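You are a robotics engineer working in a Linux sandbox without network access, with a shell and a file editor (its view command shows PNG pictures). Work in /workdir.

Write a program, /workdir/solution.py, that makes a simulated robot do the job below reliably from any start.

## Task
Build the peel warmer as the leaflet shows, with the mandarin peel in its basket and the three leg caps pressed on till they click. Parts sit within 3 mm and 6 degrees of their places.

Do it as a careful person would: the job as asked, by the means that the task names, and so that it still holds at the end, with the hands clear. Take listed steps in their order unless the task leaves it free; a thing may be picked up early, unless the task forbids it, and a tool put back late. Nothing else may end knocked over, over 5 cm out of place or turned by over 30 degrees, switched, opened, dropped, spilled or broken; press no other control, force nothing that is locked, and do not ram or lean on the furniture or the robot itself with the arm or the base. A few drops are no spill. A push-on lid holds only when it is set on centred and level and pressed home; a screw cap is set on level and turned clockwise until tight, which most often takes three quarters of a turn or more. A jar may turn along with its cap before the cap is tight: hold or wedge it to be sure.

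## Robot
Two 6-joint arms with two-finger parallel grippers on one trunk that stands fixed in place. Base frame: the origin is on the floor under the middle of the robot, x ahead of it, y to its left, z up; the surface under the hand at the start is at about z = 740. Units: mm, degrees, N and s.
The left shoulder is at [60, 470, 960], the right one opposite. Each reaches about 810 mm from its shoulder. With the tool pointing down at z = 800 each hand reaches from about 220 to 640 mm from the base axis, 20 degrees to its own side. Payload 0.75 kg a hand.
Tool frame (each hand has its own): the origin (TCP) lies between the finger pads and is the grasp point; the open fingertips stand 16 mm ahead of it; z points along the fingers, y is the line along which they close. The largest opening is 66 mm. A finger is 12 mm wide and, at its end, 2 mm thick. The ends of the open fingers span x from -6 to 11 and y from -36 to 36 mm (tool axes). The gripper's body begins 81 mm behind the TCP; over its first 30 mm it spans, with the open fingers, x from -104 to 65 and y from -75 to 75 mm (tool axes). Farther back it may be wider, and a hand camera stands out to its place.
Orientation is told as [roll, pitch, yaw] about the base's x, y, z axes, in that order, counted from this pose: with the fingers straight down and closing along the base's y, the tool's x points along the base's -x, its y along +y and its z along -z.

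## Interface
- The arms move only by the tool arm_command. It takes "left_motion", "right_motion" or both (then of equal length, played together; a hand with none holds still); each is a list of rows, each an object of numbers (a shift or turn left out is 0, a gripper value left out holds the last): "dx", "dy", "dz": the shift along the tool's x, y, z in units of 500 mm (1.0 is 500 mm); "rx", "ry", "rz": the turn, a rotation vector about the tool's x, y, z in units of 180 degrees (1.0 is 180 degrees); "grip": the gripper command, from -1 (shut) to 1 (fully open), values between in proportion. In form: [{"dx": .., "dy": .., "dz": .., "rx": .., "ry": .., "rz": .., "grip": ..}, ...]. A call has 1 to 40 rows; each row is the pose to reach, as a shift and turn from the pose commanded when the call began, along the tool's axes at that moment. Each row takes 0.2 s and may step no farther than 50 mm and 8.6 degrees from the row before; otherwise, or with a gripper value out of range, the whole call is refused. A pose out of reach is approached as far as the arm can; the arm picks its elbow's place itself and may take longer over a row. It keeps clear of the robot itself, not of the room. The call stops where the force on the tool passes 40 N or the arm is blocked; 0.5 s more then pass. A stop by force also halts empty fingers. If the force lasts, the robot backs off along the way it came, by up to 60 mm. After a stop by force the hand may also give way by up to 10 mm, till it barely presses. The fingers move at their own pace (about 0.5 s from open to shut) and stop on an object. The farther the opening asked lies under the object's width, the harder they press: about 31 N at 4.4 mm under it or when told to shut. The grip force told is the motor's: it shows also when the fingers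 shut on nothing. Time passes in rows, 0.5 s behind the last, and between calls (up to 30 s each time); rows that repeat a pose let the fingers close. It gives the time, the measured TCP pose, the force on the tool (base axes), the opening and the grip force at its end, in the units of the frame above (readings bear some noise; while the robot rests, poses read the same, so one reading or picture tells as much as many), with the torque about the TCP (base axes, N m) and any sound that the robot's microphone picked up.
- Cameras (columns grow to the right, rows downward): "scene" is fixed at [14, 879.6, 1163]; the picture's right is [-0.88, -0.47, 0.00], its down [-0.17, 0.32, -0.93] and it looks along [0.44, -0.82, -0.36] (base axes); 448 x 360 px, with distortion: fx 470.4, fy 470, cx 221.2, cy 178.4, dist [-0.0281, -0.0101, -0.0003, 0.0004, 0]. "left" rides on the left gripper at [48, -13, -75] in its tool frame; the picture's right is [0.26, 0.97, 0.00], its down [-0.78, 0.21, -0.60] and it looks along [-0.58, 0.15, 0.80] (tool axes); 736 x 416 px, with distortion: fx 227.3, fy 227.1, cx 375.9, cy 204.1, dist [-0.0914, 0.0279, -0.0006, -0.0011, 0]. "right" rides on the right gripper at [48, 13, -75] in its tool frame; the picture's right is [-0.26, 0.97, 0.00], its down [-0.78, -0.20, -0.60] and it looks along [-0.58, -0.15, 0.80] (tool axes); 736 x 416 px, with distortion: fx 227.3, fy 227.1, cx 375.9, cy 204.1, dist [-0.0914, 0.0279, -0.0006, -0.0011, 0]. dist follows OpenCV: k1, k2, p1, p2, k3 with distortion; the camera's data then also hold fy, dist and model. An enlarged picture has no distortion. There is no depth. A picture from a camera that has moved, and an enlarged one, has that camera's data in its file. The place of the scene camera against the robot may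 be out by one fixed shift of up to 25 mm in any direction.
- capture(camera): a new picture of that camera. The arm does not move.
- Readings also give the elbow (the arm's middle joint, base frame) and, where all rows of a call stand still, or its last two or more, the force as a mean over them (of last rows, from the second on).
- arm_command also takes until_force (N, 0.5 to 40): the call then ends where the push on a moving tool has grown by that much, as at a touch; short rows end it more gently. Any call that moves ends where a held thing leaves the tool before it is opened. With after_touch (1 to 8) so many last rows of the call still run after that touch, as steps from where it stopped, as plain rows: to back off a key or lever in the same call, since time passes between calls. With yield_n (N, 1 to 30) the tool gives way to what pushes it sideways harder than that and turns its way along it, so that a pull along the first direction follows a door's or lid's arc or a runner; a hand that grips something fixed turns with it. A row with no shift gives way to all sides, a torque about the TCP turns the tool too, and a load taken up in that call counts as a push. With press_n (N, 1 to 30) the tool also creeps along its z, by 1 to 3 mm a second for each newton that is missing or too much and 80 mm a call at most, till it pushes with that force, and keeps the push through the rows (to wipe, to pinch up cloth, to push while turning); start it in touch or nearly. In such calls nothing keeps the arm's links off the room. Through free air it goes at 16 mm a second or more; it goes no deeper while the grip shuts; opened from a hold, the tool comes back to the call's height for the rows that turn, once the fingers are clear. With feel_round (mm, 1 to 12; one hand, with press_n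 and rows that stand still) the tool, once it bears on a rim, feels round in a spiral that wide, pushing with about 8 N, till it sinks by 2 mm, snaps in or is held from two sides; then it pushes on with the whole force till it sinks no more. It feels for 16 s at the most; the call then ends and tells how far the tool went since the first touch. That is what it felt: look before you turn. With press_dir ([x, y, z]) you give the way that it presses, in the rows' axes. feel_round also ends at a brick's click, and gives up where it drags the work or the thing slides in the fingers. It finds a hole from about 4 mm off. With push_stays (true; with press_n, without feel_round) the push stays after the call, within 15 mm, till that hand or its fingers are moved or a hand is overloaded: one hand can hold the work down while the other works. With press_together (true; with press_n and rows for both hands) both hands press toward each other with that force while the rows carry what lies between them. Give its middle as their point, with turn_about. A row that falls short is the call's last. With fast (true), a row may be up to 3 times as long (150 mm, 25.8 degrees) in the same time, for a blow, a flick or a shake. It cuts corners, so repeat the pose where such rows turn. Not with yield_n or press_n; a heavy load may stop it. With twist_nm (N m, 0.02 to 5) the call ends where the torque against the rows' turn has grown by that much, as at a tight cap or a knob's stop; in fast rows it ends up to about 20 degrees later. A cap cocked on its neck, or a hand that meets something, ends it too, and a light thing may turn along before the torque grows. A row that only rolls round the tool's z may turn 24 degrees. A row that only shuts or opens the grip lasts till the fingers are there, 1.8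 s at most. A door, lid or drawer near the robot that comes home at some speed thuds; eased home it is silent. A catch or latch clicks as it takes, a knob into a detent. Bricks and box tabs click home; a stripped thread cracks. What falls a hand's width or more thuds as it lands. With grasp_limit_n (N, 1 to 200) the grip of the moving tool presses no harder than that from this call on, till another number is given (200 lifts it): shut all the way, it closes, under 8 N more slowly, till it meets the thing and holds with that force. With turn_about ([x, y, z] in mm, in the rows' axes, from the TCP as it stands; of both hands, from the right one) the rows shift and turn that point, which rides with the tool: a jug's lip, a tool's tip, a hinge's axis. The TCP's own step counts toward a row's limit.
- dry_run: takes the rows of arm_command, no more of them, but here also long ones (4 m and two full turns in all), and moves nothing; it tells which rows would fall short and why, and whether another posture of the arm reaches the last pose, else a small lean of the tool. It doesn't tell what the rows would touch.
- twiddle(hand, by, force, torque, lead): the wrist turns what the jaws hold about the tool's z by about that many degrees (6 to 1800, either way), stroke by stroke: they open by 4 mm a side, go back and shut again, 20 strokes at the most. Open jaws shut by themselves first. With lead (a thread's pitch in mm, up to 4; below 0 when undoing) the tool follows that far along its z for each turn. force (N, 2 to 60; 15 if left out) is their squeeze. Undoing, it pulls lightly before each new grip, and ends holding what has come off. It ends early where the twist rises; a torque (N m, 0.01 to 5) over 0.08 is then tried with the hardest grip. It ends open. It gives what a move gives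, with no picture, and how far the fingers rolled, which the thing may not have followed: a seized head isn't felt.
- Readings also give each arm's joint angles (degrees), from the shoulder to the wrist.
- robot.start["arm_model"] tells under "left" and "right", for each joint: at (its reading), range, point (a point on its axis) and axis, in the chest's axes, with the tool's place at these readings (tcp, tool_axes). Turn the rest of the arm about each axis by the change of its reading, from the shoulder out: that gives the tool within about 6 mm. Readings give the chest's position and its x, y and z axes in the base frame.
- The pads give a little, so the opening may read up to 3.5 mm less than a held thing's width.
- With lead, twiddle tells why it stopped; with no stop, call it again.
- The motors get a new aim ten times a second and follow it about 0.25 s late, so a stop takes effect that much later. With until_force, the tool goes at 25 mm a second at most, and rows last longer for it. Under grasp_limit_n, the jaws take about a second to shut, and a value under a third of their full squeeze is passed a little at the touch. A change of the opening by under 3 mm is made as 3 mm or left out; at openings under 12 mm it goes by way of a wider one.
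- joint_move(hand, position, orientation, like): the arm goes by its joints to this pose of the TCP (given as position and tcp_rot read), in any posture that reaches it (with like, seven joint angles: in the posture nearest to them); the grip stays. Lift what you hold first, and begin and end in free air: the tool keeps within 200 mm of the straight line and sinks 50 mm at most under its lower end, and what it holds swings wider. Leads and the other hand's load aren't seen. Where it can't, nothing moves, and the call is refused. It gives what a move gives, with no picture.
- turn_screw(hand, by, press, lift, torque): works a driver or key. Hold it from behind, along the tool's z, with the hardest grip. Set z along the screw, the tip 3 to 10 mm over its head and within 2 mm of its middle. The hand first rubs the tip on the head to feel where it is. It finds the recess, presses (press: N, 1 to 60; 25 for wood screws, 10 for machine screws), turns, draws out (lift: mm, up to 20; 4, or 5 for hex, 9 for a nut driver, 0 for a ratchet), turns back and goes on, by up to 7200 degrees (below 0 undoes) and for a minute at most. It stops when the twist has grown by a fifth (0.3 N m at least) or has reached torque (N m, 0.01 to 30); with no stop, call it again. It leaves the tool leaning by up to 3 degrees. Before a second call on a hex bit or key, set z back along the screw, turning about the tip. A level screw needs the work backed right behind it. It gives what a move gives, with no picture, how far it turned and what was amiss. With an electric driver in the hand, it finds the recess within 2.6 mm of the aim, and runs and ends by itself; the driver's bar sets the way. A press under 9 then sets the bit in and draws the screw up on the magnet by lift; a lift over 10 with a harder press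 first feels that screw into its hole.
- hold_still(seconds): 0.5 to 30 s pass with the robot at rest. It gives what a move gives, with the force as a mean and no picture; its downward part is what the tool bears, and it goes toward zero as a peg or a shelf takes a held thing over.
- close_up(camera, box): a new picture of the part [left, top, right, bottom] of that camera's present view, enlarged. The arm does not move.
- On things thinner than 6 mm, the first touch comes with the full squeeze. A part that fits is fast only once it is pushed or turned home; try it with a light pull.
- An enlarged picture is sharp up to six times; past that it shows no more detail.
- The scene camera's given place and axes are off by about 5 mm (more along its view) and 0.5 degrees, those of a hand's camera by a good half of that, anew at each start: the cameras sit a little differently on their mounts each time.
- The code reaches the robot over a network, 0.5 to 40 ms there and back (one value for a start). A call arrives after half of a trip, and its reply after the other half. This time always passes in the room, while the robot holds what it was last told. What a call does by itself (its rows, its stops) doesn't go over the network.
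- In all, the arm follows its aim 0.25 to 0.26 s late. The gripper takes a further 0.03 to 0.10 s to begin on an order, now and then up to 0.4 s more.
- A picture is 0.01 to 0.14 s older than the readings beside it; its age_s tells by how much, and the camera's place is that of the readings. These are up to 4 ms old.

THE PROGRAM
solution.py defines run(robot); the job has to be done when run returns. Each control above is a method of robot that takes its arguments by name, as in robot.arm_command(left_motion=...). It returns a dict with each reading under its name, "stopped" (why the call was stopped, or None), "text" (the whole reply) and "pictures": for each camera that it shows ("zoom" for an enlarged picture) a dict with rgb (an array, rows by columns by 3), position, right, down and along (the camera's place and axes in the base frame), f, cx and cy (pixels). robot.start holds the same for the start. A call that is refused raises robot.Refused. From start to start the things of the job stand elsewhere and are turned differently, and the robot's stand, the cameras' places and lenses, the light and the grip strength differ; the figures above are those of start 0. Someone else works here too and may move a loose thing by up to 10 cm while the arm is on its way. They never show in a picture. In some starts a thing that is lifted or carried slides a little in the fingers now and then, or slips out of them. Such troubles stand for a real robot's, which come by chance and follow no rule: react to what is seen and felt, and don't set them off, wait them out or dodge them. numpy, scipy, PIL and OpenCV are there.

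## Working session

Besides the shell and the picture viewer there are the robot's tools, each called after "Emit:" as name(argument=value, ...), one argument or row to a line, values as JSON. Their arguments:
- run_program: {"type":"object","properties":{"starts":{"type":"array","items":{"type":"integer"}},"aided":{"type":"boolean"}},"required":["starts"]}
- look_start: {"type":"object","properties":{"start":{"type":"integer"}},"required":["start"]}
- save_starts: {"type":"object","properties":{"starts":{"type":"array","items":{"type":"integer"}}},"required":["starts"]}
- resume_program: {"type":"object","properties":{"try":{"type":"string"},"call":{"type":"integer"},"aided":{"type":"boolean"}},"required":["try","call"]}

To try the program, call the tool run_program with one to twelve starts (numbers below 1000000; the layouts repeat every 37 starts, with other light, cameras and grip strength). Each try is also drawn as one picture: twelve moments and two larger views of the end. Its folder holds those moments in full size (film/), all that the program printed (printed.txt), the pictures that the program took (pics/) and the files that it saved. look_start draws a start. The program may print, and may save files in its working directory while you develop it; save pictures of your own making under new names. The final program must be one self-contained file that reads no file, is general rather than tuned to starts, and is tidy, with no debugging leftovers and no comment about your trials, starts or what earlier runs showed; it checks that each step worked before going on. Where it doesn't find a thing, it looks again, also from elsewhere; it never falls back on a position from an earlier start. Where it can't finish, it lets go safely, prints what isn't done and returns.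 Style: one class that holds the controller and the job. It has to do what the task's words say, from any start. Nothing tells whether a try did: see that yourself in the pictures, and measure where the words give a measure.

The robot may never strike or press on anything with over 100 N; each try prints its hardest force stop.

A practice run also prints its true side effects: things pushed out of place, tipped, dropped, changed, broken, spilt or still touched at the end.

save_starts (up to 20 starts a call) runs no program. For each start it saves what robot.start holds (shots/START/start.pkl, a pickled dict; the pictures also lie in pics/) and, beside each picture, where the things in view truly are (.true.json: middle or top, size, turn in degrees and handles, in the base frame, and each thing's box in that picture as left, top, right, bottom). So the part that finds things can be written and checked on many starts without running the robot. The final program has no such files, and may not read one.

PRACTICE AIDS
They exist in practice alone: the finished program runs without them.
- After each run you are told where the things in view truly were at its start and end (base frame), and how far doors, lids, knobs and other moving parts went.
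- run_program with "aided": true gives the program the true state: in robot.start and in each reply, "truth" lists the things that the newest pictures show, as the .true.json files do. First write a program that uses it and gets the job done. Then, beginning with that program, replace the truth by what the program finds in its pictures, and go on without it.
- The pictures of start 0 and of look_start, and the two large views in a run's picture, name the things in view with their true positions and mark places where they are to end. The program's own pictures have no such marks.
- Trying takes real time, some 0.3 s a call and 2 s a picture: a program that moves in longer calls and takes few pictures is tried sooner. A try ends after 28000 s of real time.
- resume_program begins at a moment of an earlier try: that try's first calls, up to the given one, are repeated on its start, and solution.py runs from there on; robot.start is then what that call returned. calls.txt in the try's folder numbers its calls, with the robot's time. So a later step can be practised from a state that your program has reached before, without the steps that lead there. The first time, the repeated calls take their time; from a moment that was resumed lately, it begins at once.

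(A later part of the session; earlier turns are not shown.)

View /workdir/scratch/o.png

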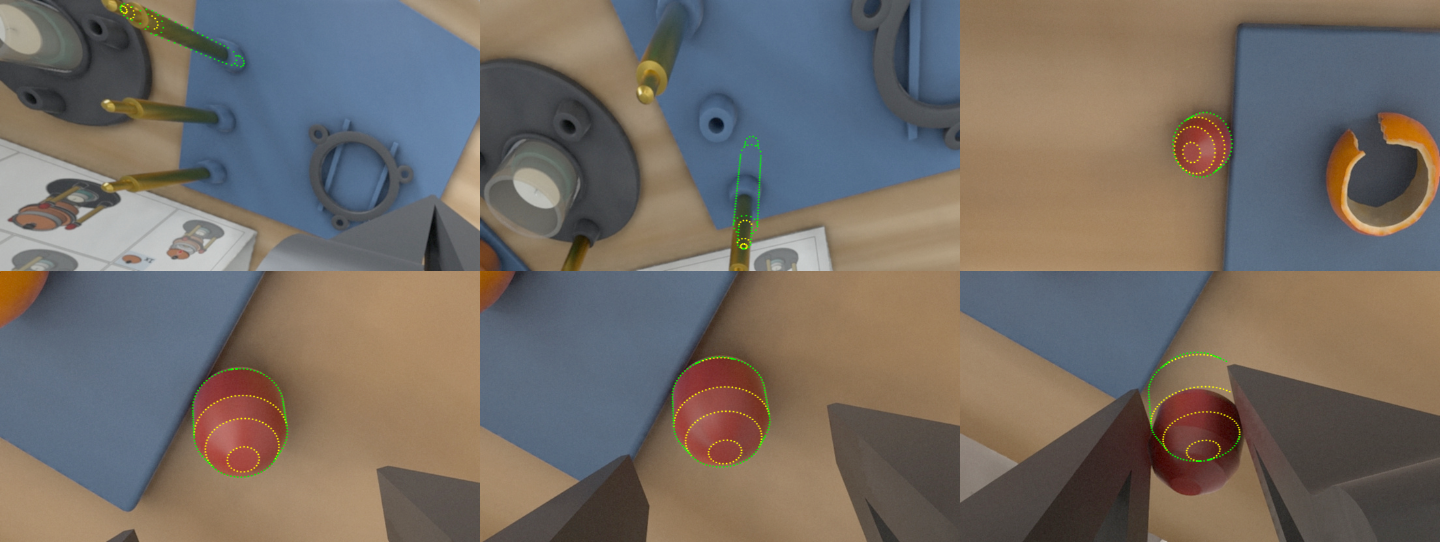

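```bash
cd /workdir && wc src/*.py && cat tools/mk.sh && cat scratch/x7.py && cat src/h_run.py
```

```text
   83   246  2198 src/a_geom.py
  290  2158 15518 src/b_vis.py
   53   568  3864 src/c_shapes.py
  153  1065  7741 src/c_tint.py
   76   551  3784 src/d_grip.py
  147   941  6465 src/d_kin.py
  152   809  7615 src/e_ctl.py
  332  2190 19286 src/f_look.py
  119   765  6317 src/f_plan.py
  399  2407 20608 src/g_act.py
    4     3    49 src/h_run.py
 1808 11703 93445 total
#!/bin/bash
# mk.sh extra.py : development build
cd /workdir; cat src/[a-y]_*.py tools/hooks.py "$@" > solution.py

def run(robot):
    r,j=spy(robot); j.setbacks=(RuntimeError,)
    try: j.run()
    finally: r.save(); print('cpu',round(time.process_time()))


def run(robot):
    PeelWarmerJob(robot).run()
```

```bash
cd /workdir && cat src/g_act.py
```

```text
    # ---- Plans

    def carrier(self, thing):
        """The part that a part goes onto."""
        return next(other for other in self.parts if other.kind == thing.mate)

    def seat(self, thing):
        """Where a part is to end, on its carrier as that was last seen."""
        carrier = self.carrier(thing)
        return pose(apply(carrier.frame, [*thing.place, thing.seat - carrier.seat]), about_z(heading(self.base.frame)))

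    def is_seated(self, thing, aside=2.8, above=2.5, tilt=4):
        miss = middle_of(thing) - apply(self.seat(thing), EZ * thing.solid.height / 2)
        return np.hypot(*miss[:2]) < aside and abs(miss[2]) < above and tilt_of(thing.frame) < tilt

    def is_near_seat(self, thing):
        return self.is_seated(thing, 15, 30, 40)

    def picks(self, arm, thing):
        """The ways to take hold of a part where it lies, easiest first. Those that were tried before come later."""
        tilt, options = tilt_of(thing.frame), []
        if tilt > 5 and thing.kind != "ring":
            level = np.cross(EZ, thing.frame[:3, 2]) @ thing.frame[:3, :3]
            thing.frame = thing.frame @ pose(rotation=about_z(np.degrees(np.arctan2(-level[0], level[1]))))
        leans = (-20, -10, 0, 10, 20, 30, 40, 45, 50, 55, 60) if tilt < 45 else range(-175, 176, 5)
        azimuths = (0, 180) if 45 < tilt < 135 else range(0, 360, 15)
        for lean, side, azimuth in product(leans, (1, -1) if thing.hold[0] else (0,), azimuths):
            hold = grasp(thing.kind, lean, side, azimuth, lying=tilt > 45)
            tool = thing.frame @ hold
            if tool[2, 2] < -0.48 and not (thing.kind == "ring" and abs((azimuth + 90 * side) % 120 - 60) > 20):
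                cost = self.effort(arm, tool, thing.width + 2 * thing.gap, rise=30)
                cost += 2 * sum(angle_of(inverse(failed) @ tool) < 25 for failed in thing.tried) ** 2
                if cost < np.inf:
                    options.append(Record(hold=hold, lean=lean, side=side, azimuth=azimuth, cost=cost))
        return sorted(options, key=lambda option: option.cost)

    def placing(self, arm, thing, grip, leeway=0.0):
        """The easiest way to seat a part with some grip: its cost, and where the part is let go, from its seat."""
        seat, best = self.seat(thing), (np.inf, None)
        for drop in range(0, 46, 5) if thing.kind == "peel" else (0,):
            for spin in range(0, 360, 120 if thing.kind == "ring" else 12):
                end = pose(drop * EZ, about_z(spin))
                tool = seat @ end @ inverse(grip)
                cost = self.effort(arm, tool, thing.width + 7, thing.entry + 30, [thing], leeway) + drop / 2
                best = min(best, (cost, end), key=lambda option: option[0])
        return best

    def plan(self, arm, thing):
        """The easiest hold that serves both to pick a part up and to seat it: its cost, and the hold."""
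        placings, best = {}, (np.inf, None)
        for option in self.picks(arm, thing):
            if option.cost >= best[0]:
                break
            key = (option.lean, option.side, option.azimuth % 120 if thing.kind == "ring" else 0)
            if key not in placings:
                usable = -20 <= option.lean <= (70 if thing.kind == "leg" else 60)
                placings[key] = self.placing(arm, thing, inverse(option.hold))[0] if usable else np.inf
            cost = option.cost + placings[key] + ((option.lean - 22) / 20) ** 2
            best = min(best, (cost, option.hold), key=lambda option: option[0])
        return best

    def free_spots(self, arm, thing):
        """A few places on flat, free ground near a part, within an arm's reach. For an upright part they suit the
        arm that is nearer to its seat."""
        taker = self.arm_for(self.seat(thing)[:3, 3]) if tilt_of(thing.origin) < 45 else arm
        own, other, moved = (np.linalg.norm((GRID - point)[..., :2], axis=2)
                             for point in (arm.shoulder, taker.shoulder, thing.origin[:3, 3]))
        room = np.max([distance_transform_edt(self.ground == level) for level in (0, BOARD)], axis=0) * CELL
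        for near in self.others(thing):
            room = np.minimum(room, np.linalg.norm((GRID - middle_of(near))[..., :2], axis=2) - near.solid.radius - 12)
        size = max(thing.solid.radius, thing.solid.height / 2)
        cost = np.abs(other - 410) + 3 * np.maximum(own - 600, 0) + 0.3 * moved + 3 * np.maximum(size + 40 - room, 0)
        cost[room < size + 6] = np.inf
        spots = []
        while len(spots) < 4 and cost.min() < np.inf:
            cell = np.unravel_index(cost.argmin(), cost.shape)
            spots.append(GRID[cell] + (self.table + self.ground[cell] - self.dip) * EZ)
            cost[np.linalg.norm(GRID - GRID[cell], axis=2) < 60] = np.inf
        return spots

    def resting(self, arm, thing, grip, spots, leeway=0.0):
        """The easiest way to put a part down with some grip, upright if that can be, or else lying crosswise to the
        arm, so that it can be stood up next: its cost and the part's pose."""
        across, best = unit(grip[1, :3] * [1, 1, 0]), (np.inf, None)
        tips = (90, -90) if thing.kind == "leg" else (0, 90, -90) if thing.kind in ROLLERS else (0,)
        for tip, spin in product(tips, range(0, 360, 20)):
            rotation = about_z(spin) @ turn(across * np.radians(tip))
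            body = (thing.solid.hull - EZ * thing.solid.height / 2) @ rotation.T
            for rank, spot in enumerate(spots):
                frame = pose(spot - EZ * body[:, 2].min() - rotation[:, 2] * thing.solid.height / 2, rotation)
                tool = frame @ inverse(grip)
                if tool[2, 2] < -0.55:
                    cost = self.effort(arm, tool, thing.width + 7, 30, [thing], leeway) + 0.3 * rank
                    if tip:
                        cost += 30 + abs(angle(rotation[:, 2], (arm.shoulder - spot) * [1, 1, 0]) - 70) / 5
                    best = min(best, (cost, frame), key=lambda option: option[0])
        return best

    def plan_righting(self, arm, thing):
        """The easiest hold by which a part can be put down in a better way or place: its cost, and the hold."""
        spots, restings, best = self.free_spots(arm, thing), {}, (np.inf, None)
        for option in self.picks(arm, thing):
            key = (option.lean, option.side)
            if key not in restings:
                restings[key] = self.resting(arm, thing, inverse(option.hold), spots)[0]
            best = min(best, (option.cost + restings[key], option.hold), key=lambda option: option[0])
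        return best

    # ---- Handling

    def grip_at(self, arm, thing, hold):
        """Bring the fingers round a thing, measuring it on the way, and shut them."""
        self.set_fingers(arm, thing.width + 2 * thing.gap)
        for back in (60, 25):
            (self.travel if back == 60 else self.slide)(arm, backed(thing.frame @ hold, back), rest=3)
            before = thing.frame
            if not self.track(arm, thing, (3, 1.5)) or np.linalg.norm((thing.frame - before)[:3, 3]) > 15:
                raise RuntimeError("it is not where it was")
        tool = thing.frame @ hold
        for back in (15, 7, 2):
            self.steer(arm, backed(tool, back))
        self.settle(arm, tool, within=(0.9, 0.7))
        self.set_fingers(arm, 0, thing.squeeze)
        if not thing.width - 8 < arm.width < thing.width + 5:
            raise RuntimeError("the fingers did not close on it")

    def pick(self, arm, thing, hold):
        self.grip_at(arm, thing, hold)
        tool = tool_at(arm, arm.q)
        thing.grip, thing.origin, arm.held = inverse(tool) @ thing.frame, thing.frame, thing
        if thing.kind == "leg":
            for height in (3, 7, 12, 17):
                self.steer(arm, shifted(tool, height * EZ), thing.grip[:3, 3])
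        self.slide(arm, shifted(tool, 35 * EZ), rest=3)
        self.check_hold(arm)

    def check_hold(self, arm):
        """Measure how the held part lies in the fingers."""
        thing = arm.held
        if arm.width < thing.width - 8 or not self.track(arm, thing, (2, 4)) and thing.kind != "peel":
            raise RuntimeError("it is not seen in the fingers")

    def lower(self, arm, tool, point, force=8.0):
        """Let a point of a held part down to its place, giving way sideways and pushing lightly where it sticks.
        Tells how far above that place it has come to rest."""
        start = tool_at(arm, arm.q)
        miss, behind, push = apply(start, point) - apply(tool, point), 0.0, 0.0
        tool = shifted(start, -miss)
        while miss[2] > (0.6 if behind < 2 else 1.3):
            stuck = behind > 5
            if stuck and push >= force:
                break
            step = 0.0 if stuck else np.clip(miss[2], 1.5, 3.0)
            wanted = np.r_[0.4 * miss[:2], miss[2] - step]
            after = wanted + self.steer(arm, shifted(tool, wanted), point, push=1.6 * stuck)
            sunk, miss = miss[2] - after[2], after
            behind, push = max(0.0, behind + step - sunk), max(0.0, push + 1.6 * stuck - sunk / 2)
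        return miss[2]

    def centre(self, arm, thing):
        """Shift a nested part through its play toward the base's axis, so that the plays do not add up."""
        self.relax(arm)
        self.sight(arm, thing)
        if self.track(arm, thing, (2, 4)):
            aside = (self.base.frame - thing.frame)[:3, 3] * [1, 1, 0]
            self.settle(arm, shifted(tool_at(arm, arm.q), aside), thing.grip[:3, 3], (0.9, 2.0))

    def press(self, arm, point):
        """Push straight down, harder and harder, until it clicks."""
        start = tool_at(arm, arm.q)
        for _ in range(12):
            sunk = (apply(tool_at(arm, arm.q), point) - apply(start, point))[2]
            if self.clicked or np.linalg.norm(arm.force) > 33 or sunk < -12:
                break
            self.steer(arm, shifted(start, sunk * EZ), point, push=4.0)

    def press_cap(self, cap):
        """Press a cap that is on its pin with the tips of the shut fingers."""
        top, options = apply(cap.frame, cap.solid.height * EZ), []
        for arm, turn_by, lean in product(self.arms.values(), range(-60, 61, 20), (0, 10, 20, 30, 40)):
            tip = np.array([min(lean / 4, 4), 0, 16])
            rotation = leaning(bearing(arm, top) + turn_by, lean)
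            tool = pose(top - rotation @ tip, rotation)
            options.append((self.effort(arm, tool, 0, 30, [cap]) + lean / 20, arm, tool, tip))
        cost, arm, tool, tip = min(options, key=lambda option: option[0])
        if cost == np.inf:
            raise RuntimeError("there is no way to press it")
        self.set_fingers(arm, 0)
        self.travel(arm, backed(tool, 70))
        if not self.track(arm, cap, (3, 1.5)):
            raise RuntimeError("it is not where it was")
        tool = shifted(tool, apply(cap.frame, cap.solid.height * EZ) - top)
        self.slide(arm, shifted(tool, 10 * EZ))
        self.settle(arm, shifted(tool, 4 * EZ), tip)
        self.clicked = False
        self.lower(arm, shifted(tool, -11 * EZ), tip)
        self.press(arm, tip)
        self.relax(arm)
        self.slide(arm, backed(shifted(tool, 15 * EZ), 50), rest=3)
        return self.clicked or self.track(arm, cap, (2, 2)) and self.is_seated(cap)

    def let_go(self, arm):
        thing = arm.held
        self.relax(arm)
        arm.held = None
        self.set_fingers(arm, thing.width + 7)
        tool = tool_at(arm, arm.q)
        self.steer(arm, backed(tool, 5))
        self.slide(arm, backed(tool, 60), rest=3)

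    def sight(self, arm, thing):
        """Measure the base, and the part that another goes onto. Tells whether either was seen."""
        seen, carrier = self.track(arm, self.base, (3, 0.5)), self.carrier(thing)
        return carrier is not self.base and self.track(arm, carrier, (1.2 if seen else 3, 0.4)) or seen

    def put_on(self, arm, thing):
        """Carry a held part to its seat, line it up by sight and set it in. Where it sticks, lift it and aim anew."""
        def above(height, aside=(0, 0)):
            return shifted(self.seat(thing) @ end, [*aside, max(height - end[2, 3], 0)]) @ inverse(thing.grip)

        for first in (True, False):
            end = self.placing(arm, thing, thing.grip, leeway=2.0)[1]
            if end is None:
                raise RuntimeError("it cannot be seated as it lies in the fingers")
            self.travel(arm, above(thing.entry + 35))
            self.check_hold(arm)
            if self.sight(arm, thing) or not first:
                break
            self.find_base_again(arm)
        self.slide(arm, above(thing.entry + 16), rest=3)
        for aside in SEARCH_PATTERN:
            for height in (thing.entry + 9, thing.entry + 4):
                self.check_hold(arm)
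                self.sight(arm, thing)
                self.settle(arm, above(height, aside), thing.grip[:3, 3], (0.8, 2.0))
            self.settle(arm, above(thing.entry + 1.5, aside), thing.grip[:3, 3], (0.45, 1.5))
            self.clicked = False
            left = self.lower(arm, above(0, aside), thing.grip[:3, 3], 0 if thing.kind == "peel" else 8)
            if left < thing.entered:
                if thing.kind == "cap":
                    self.press(arm, thing.grip[:3, 3])
                if thing.kind in ("pot", "basket", "lid"):
                    self.centre(arm, thing)
                return self.let_go(arm)
            self.relax(arm)
            self.slide(arm, shifted(tool_at(arm, arm.q), (thing.entry + 22 - left) * EZ))
            self.slide(arm, above(thing.entry + 14), rest=3)
        raise RuntimeError("it does not go in")

    def put_down(self, arm, thing):
        """Put a held part on free ground, or else back where it was."""
        frame = self.resting(arm, thing, thing.grip, self.free_spots(arm, thing), leeway=1.0)[1]
        if frame is None or thing.kind == "leg" and not thing.fallen:
            frame = thing.origin
        tool, point = frame @ inverse(thing.grip), thing.grip[:3, 3]
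        self.travel(arm, shifted(tool, 45 * EZ))
        self.slide(arm, shifted(tool, 22 * EZ))
        self.settle(arm, shifted(tool, 19 * EZ), point)
        self.lower(arm, shifted(tool, -1.5 * EZ), point, force=1)
        self.let_go(arm)
        thing.fallen = thing.fallen or tilt_of(frame) > 45

    def recover(self, arm):
        """Get a hand clear after a setback, putting down what it still holds."""
        thing = arm.held
        if thing and (arm.width < thing.width - 8 or arm.slipped or thing.hold[0] and not self.track(arm, thing, (2, 4))):
            thing.fallen, arm.held = True, None
            if not self.is_near_seat(thing):
                self.lose(thing)
        if arm.held:
            self.slide(arm, shifted(tool_at(arm, arm.q), 30 * EZ))
            self.take_aim(arm)
            self.track(arm, thing, (2, 4))
            self.put_down(arm, thing)
        elif not arm.parked:
            if tool_at(arm, arm.q)[2, 3] < self.table + 200:
                self.set_fingers(arm, max(arm.opening, arm.width + 10))
                self.slide(arm, backed(tool_at(arm, arm.q), 40))
            self.take_aim(arm)

    # ---- The job

    def peel_is_in(self, arm, peel):
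        """Whether a warm colour is seen at the bottom of the grey basket."""
        basket = self.carrier(peel)
        self.set_fingers(arm, 0)
        self.go_look(arm, self.viewpoints(arm, middle_of(basket), (200, 240, 280)), lambda o: o.strain + 30 * o.sight[2])
        self.sight(arm, peel)
        view = self.close_look(arm, basket)
        steps = range(-24, 25, 3)
        places = apply(basket.frame, [(x, y, z) for x, y, z in product(steps, steps, (4, 12, 20)) if np.hypot(x, y) < 25])
        places = places[~hidden_by_solid(basket.solid, basket.frame, places, view.frame[:3, 3])]
        red, _, blue = sample(view.tone, project(view, places)[0][None])[0].T
        return np.ptp(np.percentile(red - blue, [10, 88])) > 0.18

    def sits(self, arm, thing):
        """Check that a part is in its seat. A cap that is on its pin but has not clicked is pressed home."""
        if thing.kind == "peel":
            return self.peel_is_in(arm, thing)
        if thing.kind == "cap" and self.clicked:
            return True
        self.sight(arm, thing)
        before, thing.frame = thing.frame, self.seat(thing)
        if self.track(arm, thing, (2, 2)):
            if thing.kind == "cap" and self.is_seated(thing, 5, 12, 25):
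                return self.press_cap(thing)
            if self.is_seated(thing):
                return True
        thing.frame = before
        return False

    def mount(self, thing):
        """One attempt at a part: seat it, or put it down so that it can be seated. Tells whether it sits."""
        may_sit = thing.fallen and (thing.frame is None or self.is_near_seat(thing))
        if may_sit or self.base.last is not None:
            arm = self.arm_for(middle_of(self.base))
            self.find_base_again(arm)
            if may_sit and self.sits(arm, thing):
                return True
        arm = self.inspect(thing)
        if thing.kind == "cap" and self.is_seated(thing, 5, 12, 25):
            return self.press_cap(thing)
        if self.is_near_seat(thing) and self.sits(arm, thing):
            return True
        thing.origin = thing.frame
        for plan in (self.plan, self.plan_righting):
            _, hold, arm = min(((*plan(arm, thing), arm) for arm in self.arms.values()), key=lambda option: option[0])
            if hold is not None:
                break
        else:
            raise RuntimeError("there is no way to take it")
        thing.tried.append(thing.frame @ hold)
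        self.pick(arm, thing, hold)
        if plan == self.plan_righting:
            self.put_down(arm, thing)
            return False
        self.put_on(arm, thing)
        thing.fallen = True
        return self.sits(arm, thing)

    def next_part(self, kind):
        """A loose part of some kind. Legs and caps go first to the socket that is farthest from their arm."""
        loose = [thing for thing in self.parts if thing.kind == kind and thing.home is None]
        thing = min(loose, key=lambda t: np.inf if t.frame is None else t.frame[0, 3])
        if kind in ("leg", "cap"):
            shoulder = self.arms["left" if kind == "leg" else "right"].shoulder
            taken = [other.place for other in self.parts if other.kind == kind and other.home is not None]
            thing.place = max(set(SOCKETS) - set(taken),
                              key=lambda place: np.linalg.norm(apply(self.base.frame, [*place, 0]) - shoulder))
        return thing

    def get_clear(self):
        """Free both hands; where a held part cannot be put down, try again, and at last just let it go."""
        for arm in self.arms.values():
            for last in (False, False, True):
                try:
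                    if last and arm.held:
                        self.let_go(arm)
                    self.recover(arm)
                    break
                except self.setbacks as setback:
                    print(f"{arm.hand} hand: {setback}")

    def fit_part(self, thing):
        self.clicked = False
        while thing.attempts < 12:
            try:
                if self.mount(thing):
                    thing.home = pose([*thing.place, thing.seat])
                    return self.move_base(self.base.frame)
                print(f"{thing.name}: not seated yet")
            except self.setbacks as setback:
                print(f"{thing.name}: {setback}")
                self.get_clear()
            thing.attempts += 1
        raise RuntimeError(f"the {thing.name} could not be fitted")

    def build(self):
        self.get_ready()
        point = self.base.frame[:3, 3] + 50 * EX
        self.look_over(self.arm_for(point), point, (360, 400), slope=0.35)
        self.find(self.parts)
        for kind in [thing.kind for thing in self.parts[1:]]:
            self.fit_part(self.next_part(kind))

    def run(self):
        try:
            self.build()
        except self.setbacks as setback:
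            print(f"Giving up: {setback}")
            self.get_clear()
        for arm in self.arms.values():
            try:
                self.park(arm)
            except self.setbacks as setback:
                print(f"{arm.hand} hand: {setback}")
        missing = [thing.name for thing in self.parts if thing.home is None]
        print("Not fitted: " + ", ".join(missing) if missing else "The peel warmer is built.")
```

```bash
cd /workdir && cat src/f_look.py src/f_plan.py
```

```text
    # ---- Looking

    def photo(self, arm, point=None, radius=None):
        """A view from a hand's camera, enlarged around a point if one is given."""
        if point is None:
            picture = self.robot.capture(camera=arm.hand)["pictures"][arm.hand]
        else:
            box = zoom_box(self.robot.start["pictures"][arm.hand], camera_at(arm, arm.q, arm.trim), point, radius)
            picture = self.robot.close_up(camera=arm.hand, box=box)["pictures"]["zoom"]
        q = solve_joints(arm, self.picture_pose(picture) @ inverse(arm.mount))
        arm.bias += 0.15 * np.clip((forward(arm, q) - forward(arm, arm.q))[:3, 3], -1, 1)
        view = make_view(picture, camera_at(arm, q, arm.trim), finger_hulls(tool_at(arm, q), arm.width))
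        view.q = q
        self.set_joints(arm, q)
        return view

    def adjust(self):
        """Fit both arms' joint offsets, sag and camera mounts, and the table's height, to all sightings of the base."""
        spread = np.r_[np.tile(TRIM_SPREAD, 2), 5.0, 1e3, 1e3, 1e3]
        prior = np.r_[np.zeros(32), 740.0, self.base.frame[:2, 3], heading(self.base.frame)]

        def misfit(x):
            trims, base = dict(left=x[:16], right=x[16:32]), pose([x[33], x[34], x[32]], about_z(x[35]))
            errors = []
            for arm, q, seen in self.sightings:
                frame = camera_at(arm, q, trims[arm.hand]) @ seen
                errors.append(twist_to(nearest_third(base, frame), frame) / SIGHTING_SPREAD)
            errors = np.ravel(errors)
            return np.r_[errors / (1 + (errors / 3) ** 2) ** 0.25, (x - prior) / spread]

        start = np.r_[self.arms["left"].trim, self.arms["right"].trim, self.table, prior[33:]]
        fit = least_squares(misfit, start, x_scale=np.minimum(spread, 5), max_nfev=15)
        self.arms["left"].trim, self.arms["right"].trim, self.table = fit.x[:16], fit.x[16:32], fit.x[32]
        self.base.frame = pose([fit.x[33], fit.x[34], self.table], about_z(fit.x[35]))
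        return fit.fun[:-36].reshape(-1, 6)

    def find_fingers(self, arm):
        """Measure where the camera sits against its own fingers."""
        view = self.photo(arm, apply(tool_at(arm, arm.q), 5 * EZ), 32)
        view.frame, view.fingers = arm.eye, ()
        wire = finger_wire(arm.opening, arm.eye[:3, 3])
        trials = search(view, wire, [pose(depth * EZ) for depth in (-5, 0, 5)], 13, keep=3)
        fit = max((refine([view], wire, trial, (5, 0.5), blur=WIDE_BLUR) for trial in trials), key=lambda f: f.found)
        if fit.found > 0.55:
            arm.eye = inverse(fit.frame) @ arm.eye
        return fit.found > 0.55

    def others(self, thing):
        return [other for other in self.things if other is not thing]

    def close_look(self, arm, thing, margin=12):
        """A view enlarged around a thing. The ragged peel is best fitted in a coarse one."""
        size = np.hypot(thing.solid.radius, thing.solid.height / 2)
        return self.photo(arm, middle_of(thing), size * (3 if thing.kind == "peel" else 1) + margin)

    def track(self, arm, thing, slack=(3, 3), reach=12):
        """Measure the pose of a thing that is about where it is thought to be. Tells whether it was there."""
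        body, others = thing, self.others(thing)
        if thing is self.base:
            body, others = self.assembly, [other for other in others if other.kind == "stand" or other.home is None]
        view = self.close_look(arm, body)
        fit = refine([view], body.solid, thing.frame, slack, others, (14,) + WIDE_BLUR)
        if fit.found < 1.4 * FOUND:
            trials = [thing.frame]
            if thing is arm.held:
                tool = tool_at(arm, arm.q) @ pose(PAD * EZ)
                trials = [tool @ pose(rotation=about_y(a)) @ inverse(tool) @ thing.frame for a in np.arange(-6, 7) * 0.1]
            for trial in search(view, body.solid, trials, reach, others, keep=3):
                fit = max(fit, refine([view], body.solid, trial, slack, others, WIDE_BLUR), key=lambda f: f.found)
        if fit.found < FOUND * (0.7 if thing.kind in FAINT else 1) or fit.count < 20:
            return False
        thing.frame = fit.frame
        if thing is arm.held:
            thing.grip = inverse(tool_at(arm, arm.q)) @ fit.frame
        if thing is self.base:
            self.move_base(fit.frame)
        return True

    def move_base(self, frame):
        self.base.frame = frame
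        for thing in self.parts:
            if thing.home is not None:
                thing.frame = frame @ thing.home

    # ---- Finding things

    def overview(self, arm):
        """A wide view with its materials, the table's part of it, and the places on the table that it shows well."""
        view = self.photo(arm)
        places = GRID[::2, ::2].reshape(-1, 3) + self.table * EZ
        wood = wood_colour(view, places)
        arm.wood = arm.wood if wood is None else wood
        if arm.wood is None:
            raise RuntimeError("the table is not in view")
        view.materials = material_maps(view, arm.wood)
        view.floor = view.materials["wood"] + view.materials["board"]
        view.table = table_mask(view.floor)
        pixels, seen = in_the_clear(view, places)
        near = np.linalg.norm(places - view.frame[:3, 3], axis=1) < 1.45 * (view.frame[2, 3] - self.table) + 30
        view.places = places[seen & near][sample(view.table, pixels[seen & near][None])[0] > 0.5]
        return view

    def map_ground(self, view):
        """Note where a view shows bare table, where boards, and where the foot of the leaflet."""
        pixels, seen = in_the_clear(view, GRID + self.table * EZ)
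        seen &= np.linalg.norm(GRID + self.table * EZ - view.frame[:3, 3], axis=2) < 1.5 * (view.frame[2, 3] - self.table)
        board = sample(view.materials["board"], project(view, GRID + (self.table + BOARD) * EZ)[0]) > 0.5
        wood = sample(view.materials["wood"] * view.table, pixels) > 0.5
        self.ground[seen] = np.where(board, BOARD, np.where(wood, 0, np.nan))[seen]
        self.relief = relief_of(self.ground)
        across = GRID[0, np.isfinite(self.ground).sum(axis=0) > 40, 1]
        self.span = across.min(initial=self.span[0]), across.max(initial=self.span[1])
        white = np.uint8(seen & (sample(view.materials["white"] * view.table, pixels) > 0.5))
        white[GRID[..., 0] < self.base.frame[0, 3] + self.base.solid.radius] = 0
        count, labels, stats, _ = cv2.connectedComponentsWithStats(cv2.morphologyEx(white, cv2.MORPH_OPEN, np.ones((3, 3))))
        for label in 1 + np.flatnonzero((stats[1:, 4] * CELL ** 2 > 4000) & (stats[1:, 2] * CELL > 110)):
            paper = GRID[labels == label]
            foot = paper[paper[:, 0] < paper[:, 0].min() + 30]
            x, right, left = self.leaflet or (np.inf, np.inf, -np.inf)
            if foot[:, 0].min() < x + 30 and abs(np.median(foot[:, 1]) - self.base.frame[1, 3]) < 250:
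                self.leaflet = min(x, foot[:, 0].min()), min(right, foot[:, 1].min()), max(left, foot[:, 1].max())

    def candidates(self, view, thing):
        """The likeliest places for the middle of a missing part, by its colour and size, or by its glass rim."""
        chances, free = sum(view.materials[name] for name in thing.materials), view.floor.copy()
        for other in self.things:
            covered = silhouette(view, other)
            free[covered] = 1
            if other.kind != "stand" and not (thing.fallen and other.kind in ("base", "ring")):
                chances[covered] = 0
        solid, near, found = thing.solid, cv2.blur(chances, (15, 15)), []
        lying = attitudes(thing.kind, True)[2][0][:9] if thing.kind == "leg" and thing.fallen else []
        for rotation in [np.eye(3)] + lying if len(view.places) else []:
            places = view.places + EZ * (BOARD / 2 + max(abs(rotation[2, 2]) * solid.height / 2, 8))
            if solid.clear:
                found += best_places(places, rim_likeness(view, solid, places) - 0.25, solid.radius + 25)
            if thing.kind != "ring":
                places = places[sample(near, project(view, places)[0][None])[0] > 0.02]
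            if len(places) and (thing.fallen or not solid.clear):
                found += best_places(places, likeness(view, chances, free, solid, rotation, places), solid.radius + 25)
        found.sort(key=lambda candidate: -candidate[0])
        return [place for score, place in found[:3] if score > 0.1]

    def identify(self, arm, view, thing, middle):
        """Look closely at a place, and take the part to be there if its outline and its colour fit.
        Only a part that has been handled can be on top of another."""
        solid, others = thing.solid, self.others(thing)
        crowded = any(np.linalg.norm((middle_of(other) - middle)[:2]) < 0.7 * (other.solid.radius + solid.radius)
                      for other in others if other.kind != "stand")
        if crowded and not thing.fallen and thing.frame is None:
            return False
        size = np.hypot(solid.radius, solid.height / 2)
        reach, least = 10 + 0.3 * size, FOUND * (0.85 if thing.kind in FAINT else 1)
        if thing.frame is None:
            reach, least = max(reach, 10 + 0.8 * solid.radius), FOUND + 0.13 * (crowded and solid.clear)
        close = self.photo(arm, middle, size * (3 if thing.kind == "peel" else 1) + max(20, 0.6 * reach))
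        fit = recognise(close, thing.kind, middle, reach, others, thing.fallen, (0.94, 1, 1.06) if reach > 30 else (1,))
        if fit is None or fit.found < least:
            return False
        lowest = apply(fit.frame, solid.hull)[:, 2].min() - self.table
        share = self.colour_share(view, thing, fit.frame)[0]
        if not -12 < lowest < (175 if thing.fallen else 30) or share < 0.15 and not solid.clear:
            return False
        thing.frame, thing.share = fit.frame, share
        if thing.kind == "leg" and tilt_of(fit.frame) < 10 and not thing.fallen:
            self.stands = [stand for stand in self.stands if np.linalg.norm((stand.frame - fit.frame)[:2, 3]) > 30]
            foot = pose([*fit.frame[:2, 3], self.table + BOARD])
            self.stands.append(Record(kind="stand", solid=SHAPES["stand"], frame=foot))
        return True

    @staticmethod
    def colour_share(view, thing, frame):
        chances = sum(view.materials[name] for name in thing.materials)
        return np.ravel(coverage(view, chances, apply(frame, thing.solid.skin)[None]))

    def look_over(self, arm, point, distances, turn_by=0, slope=0.55):
        """Go to where a point is seen from above, at a slope, and survey the table round it."""
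        wanted = about_z(bearing(arm, point) + turn_by) @ unit([slope, 0, -1])
        self.go_look(arm, self.viewpoints(arm, point, distances, leans=range(-30, 51, 10)),
                     lambda o: o.strain + angle(o.sight, wanted) / 5)
        return self.survey(arm)

    def survey(self, arm):
        """Take a wide view: map the ground, notice what has gone, and find what is missing."""
        if arm.opening:
            self.set_fingers(arm, 0)
        view = self.overview(arm)
        self.map_ground(view)
        loose = [thing for thing in self.parts if thing.home is None]
        for thing in loose:
            if thing.frame is not None and well_seen(view.frame, middle_of(thing)):
                share, seen = self.colour_share(view, thing, thing.frame)
                if seen == 1 and share < 0.4 * thing.share and not self.identify(arm, view, thing, middle_of(thing)):
                    self.lose(thing)
        tried = set()
        for thing in sorted(loose, key=lambda thing: -thing.solid.radius):
            if thing.frame is None and thing.kind not in tried:
                if not any(self.identify(arm, view, thing, place) for place in self.candidates(view, thing)):
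                    tried.add(thing.kind)
        return view

    def lose(self, thing):
        thing.last, thing.frame = middle_of(thing), None

    def find(self, wanted):
        """Survey the table until the parts are found, always where it has been searched least, and first round
        where they were last seen."""
        area, lookouts = SEARCH_AREA + self.table * EZ, []
        need = 1.0 + sum(30 * (np.linalg.norm((area - thing.last)[:, :2], axis=1) < 130)
                         for thing in wanted if thing.last is not None) + 2 * (area[:, 0] < self.base.frame[0, 3] + 120)
        for arm, x, y in product(self.arms.values(), range(280, 641, 90), range(0, 521, 130)):
            point = np.array([x, y * np.sign(arm.shoulder[1]), self.table])
            for option in self.viewpoints(arm, point, (350 - wanted[0].attempts % 4 * 30,), range(-50, 51, 25),
                                          range(-30, 31, 15)):
                option.arm, option.shows = arm, well_seen(option.tool @ arm.eye, area)
                lookouts.append(option)
        for _ in range(14):
            if all(thing.frame is not None for thing in wanted):
                break
            lookouts.sort(key=lambda o: need[o.shows].sum() / (12 + o.strain))
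            while self.clearance(lookouts[-1].arm, lookouts[-1].tool) < 28:
                lookouts.pop()
            best = lookouts.pop()
            need[best.shows] *= 0.1
            self.travel(best.arm, best.tool)
            self.survey(best.arm)
        return all(thing.frame is not None for thing in wanted)

    def inspect(self, thing):
        """Find a part if need be, and measure it and its neighbours from near by. Gives the arm that looked."""
        for look in range(4):
            if thing.frame is None and not self.find([thing]):
                break
            middle = middle_of(thing)
            arm = self.arm_for(middle)
            view = self.look_over(arm, middle, (220, 250, 300), *LOOKS[(thing.attempts + look) % len(LOOKS)])
            if thing.frame is None:
                continue
            for other in self.others(thing):
                if other.kind != "stand" and np.linalg.norm(middle_of(other) - middle) < 130 + other.solid.radius:
                    self.glance(view, other)
            if self.identify(arm, view, thing, middle_of(thing)):
                hull = apply(thing.frame, thing.solid.hull)
                self.dip = np.clip(self.dip + (self.table + self.ground_at(hull) - hull[:, 2]).max(), 0, 6)
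                return arm
            if look in (1, 2):
                self.lose(thing)
        thing.fallen = True
        raise RuntimeError("it is not to be seen")

    def glance(self, view, thing):
        """Correct the place of a loose thing by a wide view."""
        if thing.home is None:
            fit = refine([view], thing.solid, thing.frame, (3, 0.5), self.others(thing), (4, 3, 2, 1.3))
            if fit.found > 0.5 and fit.count > 15:
                thing.frame = fit.frame

    def find_base_again(self, arm):
        """Step back to measure the base, with all that is on it. If it has been moved, look round for it."""
        body, middle, start = self.assembly, middle_of(self.assembly), arm.q
        self.go_look(arm, self.viewpoints(arm, middle, (220, 260)), lambda o: o.strain + 6 * np.linalg.norm(o.q - start))
        for turn_by in (0, 35, -35, None):
            if self.track(arm, self.base, (3, 0.5)):
                self.base.last = None
                return
            if turn_by is not None:
                self.base.last = middle
                self.go_look(arm, self.viewpoints(arm, middle, (330, 380), [turn_by]), lambda o: o.strain + 10 * o.sight[2])
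                view, others = self.photo(arm, middle, 190), [arm.held] * bool(arm.held)
                trials = [body.frame @ pose(rotation=about_z(a)) for a in range(-60, 60, 12)]
                fits = [refine([view], body.solid, trial, (15, 4), others, WIDE_BLUR)
                        for trial in search(view, body.solid, trials, 110, others)]
                for fit in sorted(fits, key=lambda f: f.found):
                    if fit.found > FOUND:
                        self.move_base(fit.frame)
        raise RuntimeError("the base is not to be seen")

    def find_base(self, arm):
        """Look for the base before the arm's errors are known. Gives the view and the fit."""
        for x, y in ((490, 0), (400, 0), (580, 0), (490, 150), (490, -150)):
            point = np.array([x, y, self.table])
            self.go_look(arm, self.viewpoints(arm, point, (380,)), lambda o: o.strain + 5 * o.sight[2])
            self.base.frame = None
            for place in self.candidates(self.overview(arm), self.base):
                view = self.photo(arm, place, 130)
                fit = recognise(view, "base", place, 30, depths=(0.92, 0.96, 1, 1.04, 1.08))
                if fit is not None and fit.found > FOUND:
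                    return view, fit
        raise RuntimeError("the base is not to be seen")

    def calibrate(self, arm):
        """Sight the base from all round, to learn where the arm truly is. Tells whether the sightings agree."""
        view, fit = self.find_base(arm)
        self.base.frame, visited = pose([*fit.frame[:2, 3], self.table], about_z(heading(fit.frame))), []
        while True:
            visited.append(view.q)
            if fit is not None and fit.found > FOUND:
                self.sightings.append((arm, view.q, inverse(view.frame) @ fit.frame))
                errors = self.adjust()
            if len(visited) == 7:
                return sum(seen is arm for seen, *_ in self.sightings) >= 5 and np.abs(errors).max() < 6.5
            middle, lowest = middle_of(self.base), self.table + (210 if len(visited) < 2 else 165)
            options = self.viewpoints(arm, middle, (230, 280, 340), range(-40, 41, 20), range(10, 51, 10), (-50, 0, 50))
            self.go_look(arm, [o for o in options if o.tool[2, 3] > lowest and o.strain < 2.5], lambda o: o.strain - min(
                np.linalg.norm(np.degrees(o.q - q) * [2, 2, 1, 1, 1, 0.4]) for q in visited) / 10)
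            view = self.photo(arm, middle, 110)
            eye = view.frame[:3, 3]
            trials = search(view, self.base.solid, [shifted(self.base.frame, (middle - eye) * k) for k in (-0.03, 0, 0.03)], 30)
            fit = max((refine([view], self.base.solid, trial, (20, 10), blur=WIDE_BLUR) for trial in trials),
                      key=lambda f: f.found, default=None)

    def get_ready(self):
        for arm in self.arms.values():
            self.take_aim(arm)
        for arm in self.arms.values():
            self.park(arm)
        for arm in self.arms.values():
            self.set_fingers(arm, 40)
            for x, y in ((400, 450), (450, 300), (330, 0)):
                point = np.array([x, y * np.sign(arm.shoulder[1]), self.table])
                self.go_look(arm, self.viewpoints(arm, point, (380,)), lambda o: o.strain + 5 * o.sight[2])
                if self.find_fingers(arm):
                    break
            else:
                raise RuntimeError("the fingers are not to be seen")
            self.set_fingers(arm, 0)
        for _ in range(3):
            self.sightings = []
            if all(self.calibrate(arm) for arm in self.arms.values()):
                return
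        raise RuntimeError("the sightings of the base do not agree")

    # ---- Paths

    def ground_at(self, points):
        """The ground's height over the table, less the dip that the last inspected part has shown."""
        cells = np.round((points[:, :2] - GRID[0, 0, :2]) / CELL).astype(int)
        return self.relief[tuple(np.clip(cells, 0, np.array(self.relief.shape) - 1).T)] - self.dip

    def gaps(self, tool, opening, held=None, skip=()):
        """The distances, up to 30 mm, from the hand and what it holds to the robot's platform, the table's ends,
        the ground, the leaflet and each thing."""
        points = np.concatenate([*both_fingers(FINGER, opening), BODY])
        if held is not None:
            points = np.r_[points, np.c_[apply(held.grip, held.solid.hull), np.zeros(len(held.solid.hull))]]
        points, margins = apply(tool, points[:, :3]), points[:, 3]
        height = points[:, 2] - self.table
        inboard = np.minimum(points[:, 1] - self.span[0], self.span[1] - points[:, 1])
        off_platform = (points - self.arms["left"].shoulder - PLATFORM_EDGE)[:, ::2].max(axis=1)
        gaps = [(gap - margins).min() for gap in (off_platform, inboard, height - self.ground_at(points))]
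        if self.leaflet is not None:
            foot, right, left = self.leaflet
            beside = np.maximum(right - points[:, 1], points[:, 1] - left)
            gaps.append((np.maximum(foot + 0.55 * height - points[:, 0], beside) - margins).min())
        for thing in self.things:
            if thing is held or any(thing is other for other in skip):
                continue
            local, solid = apply(inverse(thing.frame), points), thing.solid
            rough = np.max([np.hypot(local[:, 0], local[:, 1]) - solid.radius, local[:, 2] - solid.height, -local[:, 2]], 0)
            near = rough - margins < 30
            if near.any():
                gaps.append((distance_to(solid, thing.frame, points[near]) - margins[near]).min())
        return np.minimum(gaps, 30)

    def clearance(self, arm, tool):
        return self.gaps(tool, max(arm.opening, arm.width), arm.held).min()

    def effort(self, arm, tool, opening, rise=0.0, skip=(), leeway=0.0):
        """How awkward and how crowded it is to bring the open fingers to a pose and away again."""
        postures = [joints_for(arm, way) for way in (tool, backed(tool, 60), shifted(tool, rise * EZ))]
        cost = max(strain(q) for q in postures)
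        if cost > 10 + 2 * leeway or np.abs(postures[0] - postures[1]).max() > 0.9:
            return np.inf
        gaps = self.gaps(tool, opening, skip=skip) + leeway
        if gaps.min() < 0.3 or any(self.gaps(backed(tool, d), opening, skip=skip).min() + leeway < 1 for d in (12, 30, 55)):
            return np.inf
        return cost + (8 / (gaps + 1) - 0.25).sum()

    def raised(self, arm, q, height):
        """The posture with the tool at least this high, drawn in toward the shoulder as far as that needs."""
        tool = tool_at(arm, q)
        if tool[2, 3] >= height:
            return q
        tool[2, 3] = height
        inward = unit((arm.shoulder - tool[:3, 3] + 200 * tool[:3, 2]) * [1, 1, 0])
        for distance in range(0, 200, 10):
            lifted = joints_for(arm, shifted(tool, distance * inward))
            if lifted[2] > min(q[2], np.radians(25)):
                break
        return np.clip(lifted, JOINT_LOW, JOINT_HIGH)

    def route(self, arm, goal):
        """Joint waypoints to a posture: up, across and down, as low as leaves room."""
        def room(q):
            return self.clearance(arm, tool_at(arm, q))

        def least(a, b):
            count = int(np.abs(b - a).max() / np.radians(3)) + 2
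            return min(room(a + (b - a) * k / count) for k in range(1, count))

        wanted, best = min(20, room(arm.q) + 12, room(goal) + 12), (-np.inf, None)
        for height in (0, *self.table + np.arange(60, 380, 30)):
            up, over = self.raised(arm, arm.q, height), self.raised(arm, goal, height)
            if height and up is arm.q and over is goal:
                continue
            gap = least(up, over)
            path = [q for q in (up, over) if q is not arm.q and q is not goal] + [goal]
            if gap >= wanted:
                return path
            best = max(best, (gap, path), key=lambda option: option[0])
        return best[1]

    def travel(self, arm, tool, rest=3):
        for other in self.arms.values():
            if other is not arm:
                self.park(other)
        self.drive(arm, self.route(arm, joints_for(arm, tool)), 30 if arm.held else 45, rest)

    def slide(self, arm, tool, pace=15.0, rest=1):
        """Move the fingers along a straight line to a pose."""
        start = tool_at(arm, arm.q)
        twist = twist_to(start, tool)
        count = int(np.linalg.norm(twist[:3]) / 20) + 1
        self.drive(arm, [joints_for(arm, nudged(start, twist * k / count)) for k in range(1, count + 1)], pace, rest)

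    def park(self, arm):
        if not arm.parked:
            rest = pose([arm.shoulder[0] + 230, arm.shoulder[1], self.table + 300], TOOL_DOWN)
            self.drive(arm, self.route(arm, joints_for(arm, rest)), rest=0)
            arm.parked = True

    def viewpoints(self, arm, point, distances, turns=range(-90, 91, 15), leans=range(-10, 51, 10), spins=(0,)):
        """Reachable poses from which the hand's camera sees a point clear of the fingers."""
        ray = arm.eye[:3, :3] @ unit([0, -0.5, 1])
        for distance, yaw, lean, spin in product(distances, turns, leans, spins):
            rotation = leaning(bearing(arm, point) + yaw, lean) @ about_z(spin)
            tool = pose(point - rotation @ (distance * ray + arm.eye[:3, 3]), rotation)
            q = joints_for(arm, tool)
            if strain(q) < 8:
                yield Record(tool=tool, q=q, sight=rotation @ ray, distance=distance, strain=strain(q))

    def go_look(self, arm, options, cost):
        """Go to the viewpoint of least cost that leaves the hand enough room."""
        for option in sorted(options, key=cost):
            if self.clearance(arm, option.tool) >= 28:
                return self.travel(arm, option.tool)
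        raise RuntimeError("no place to look from")

    def arm_for(self, point):
        return min(self.arms.values(), key=lambda arm: np.linalg.norm(arm.shoulder - point))
```

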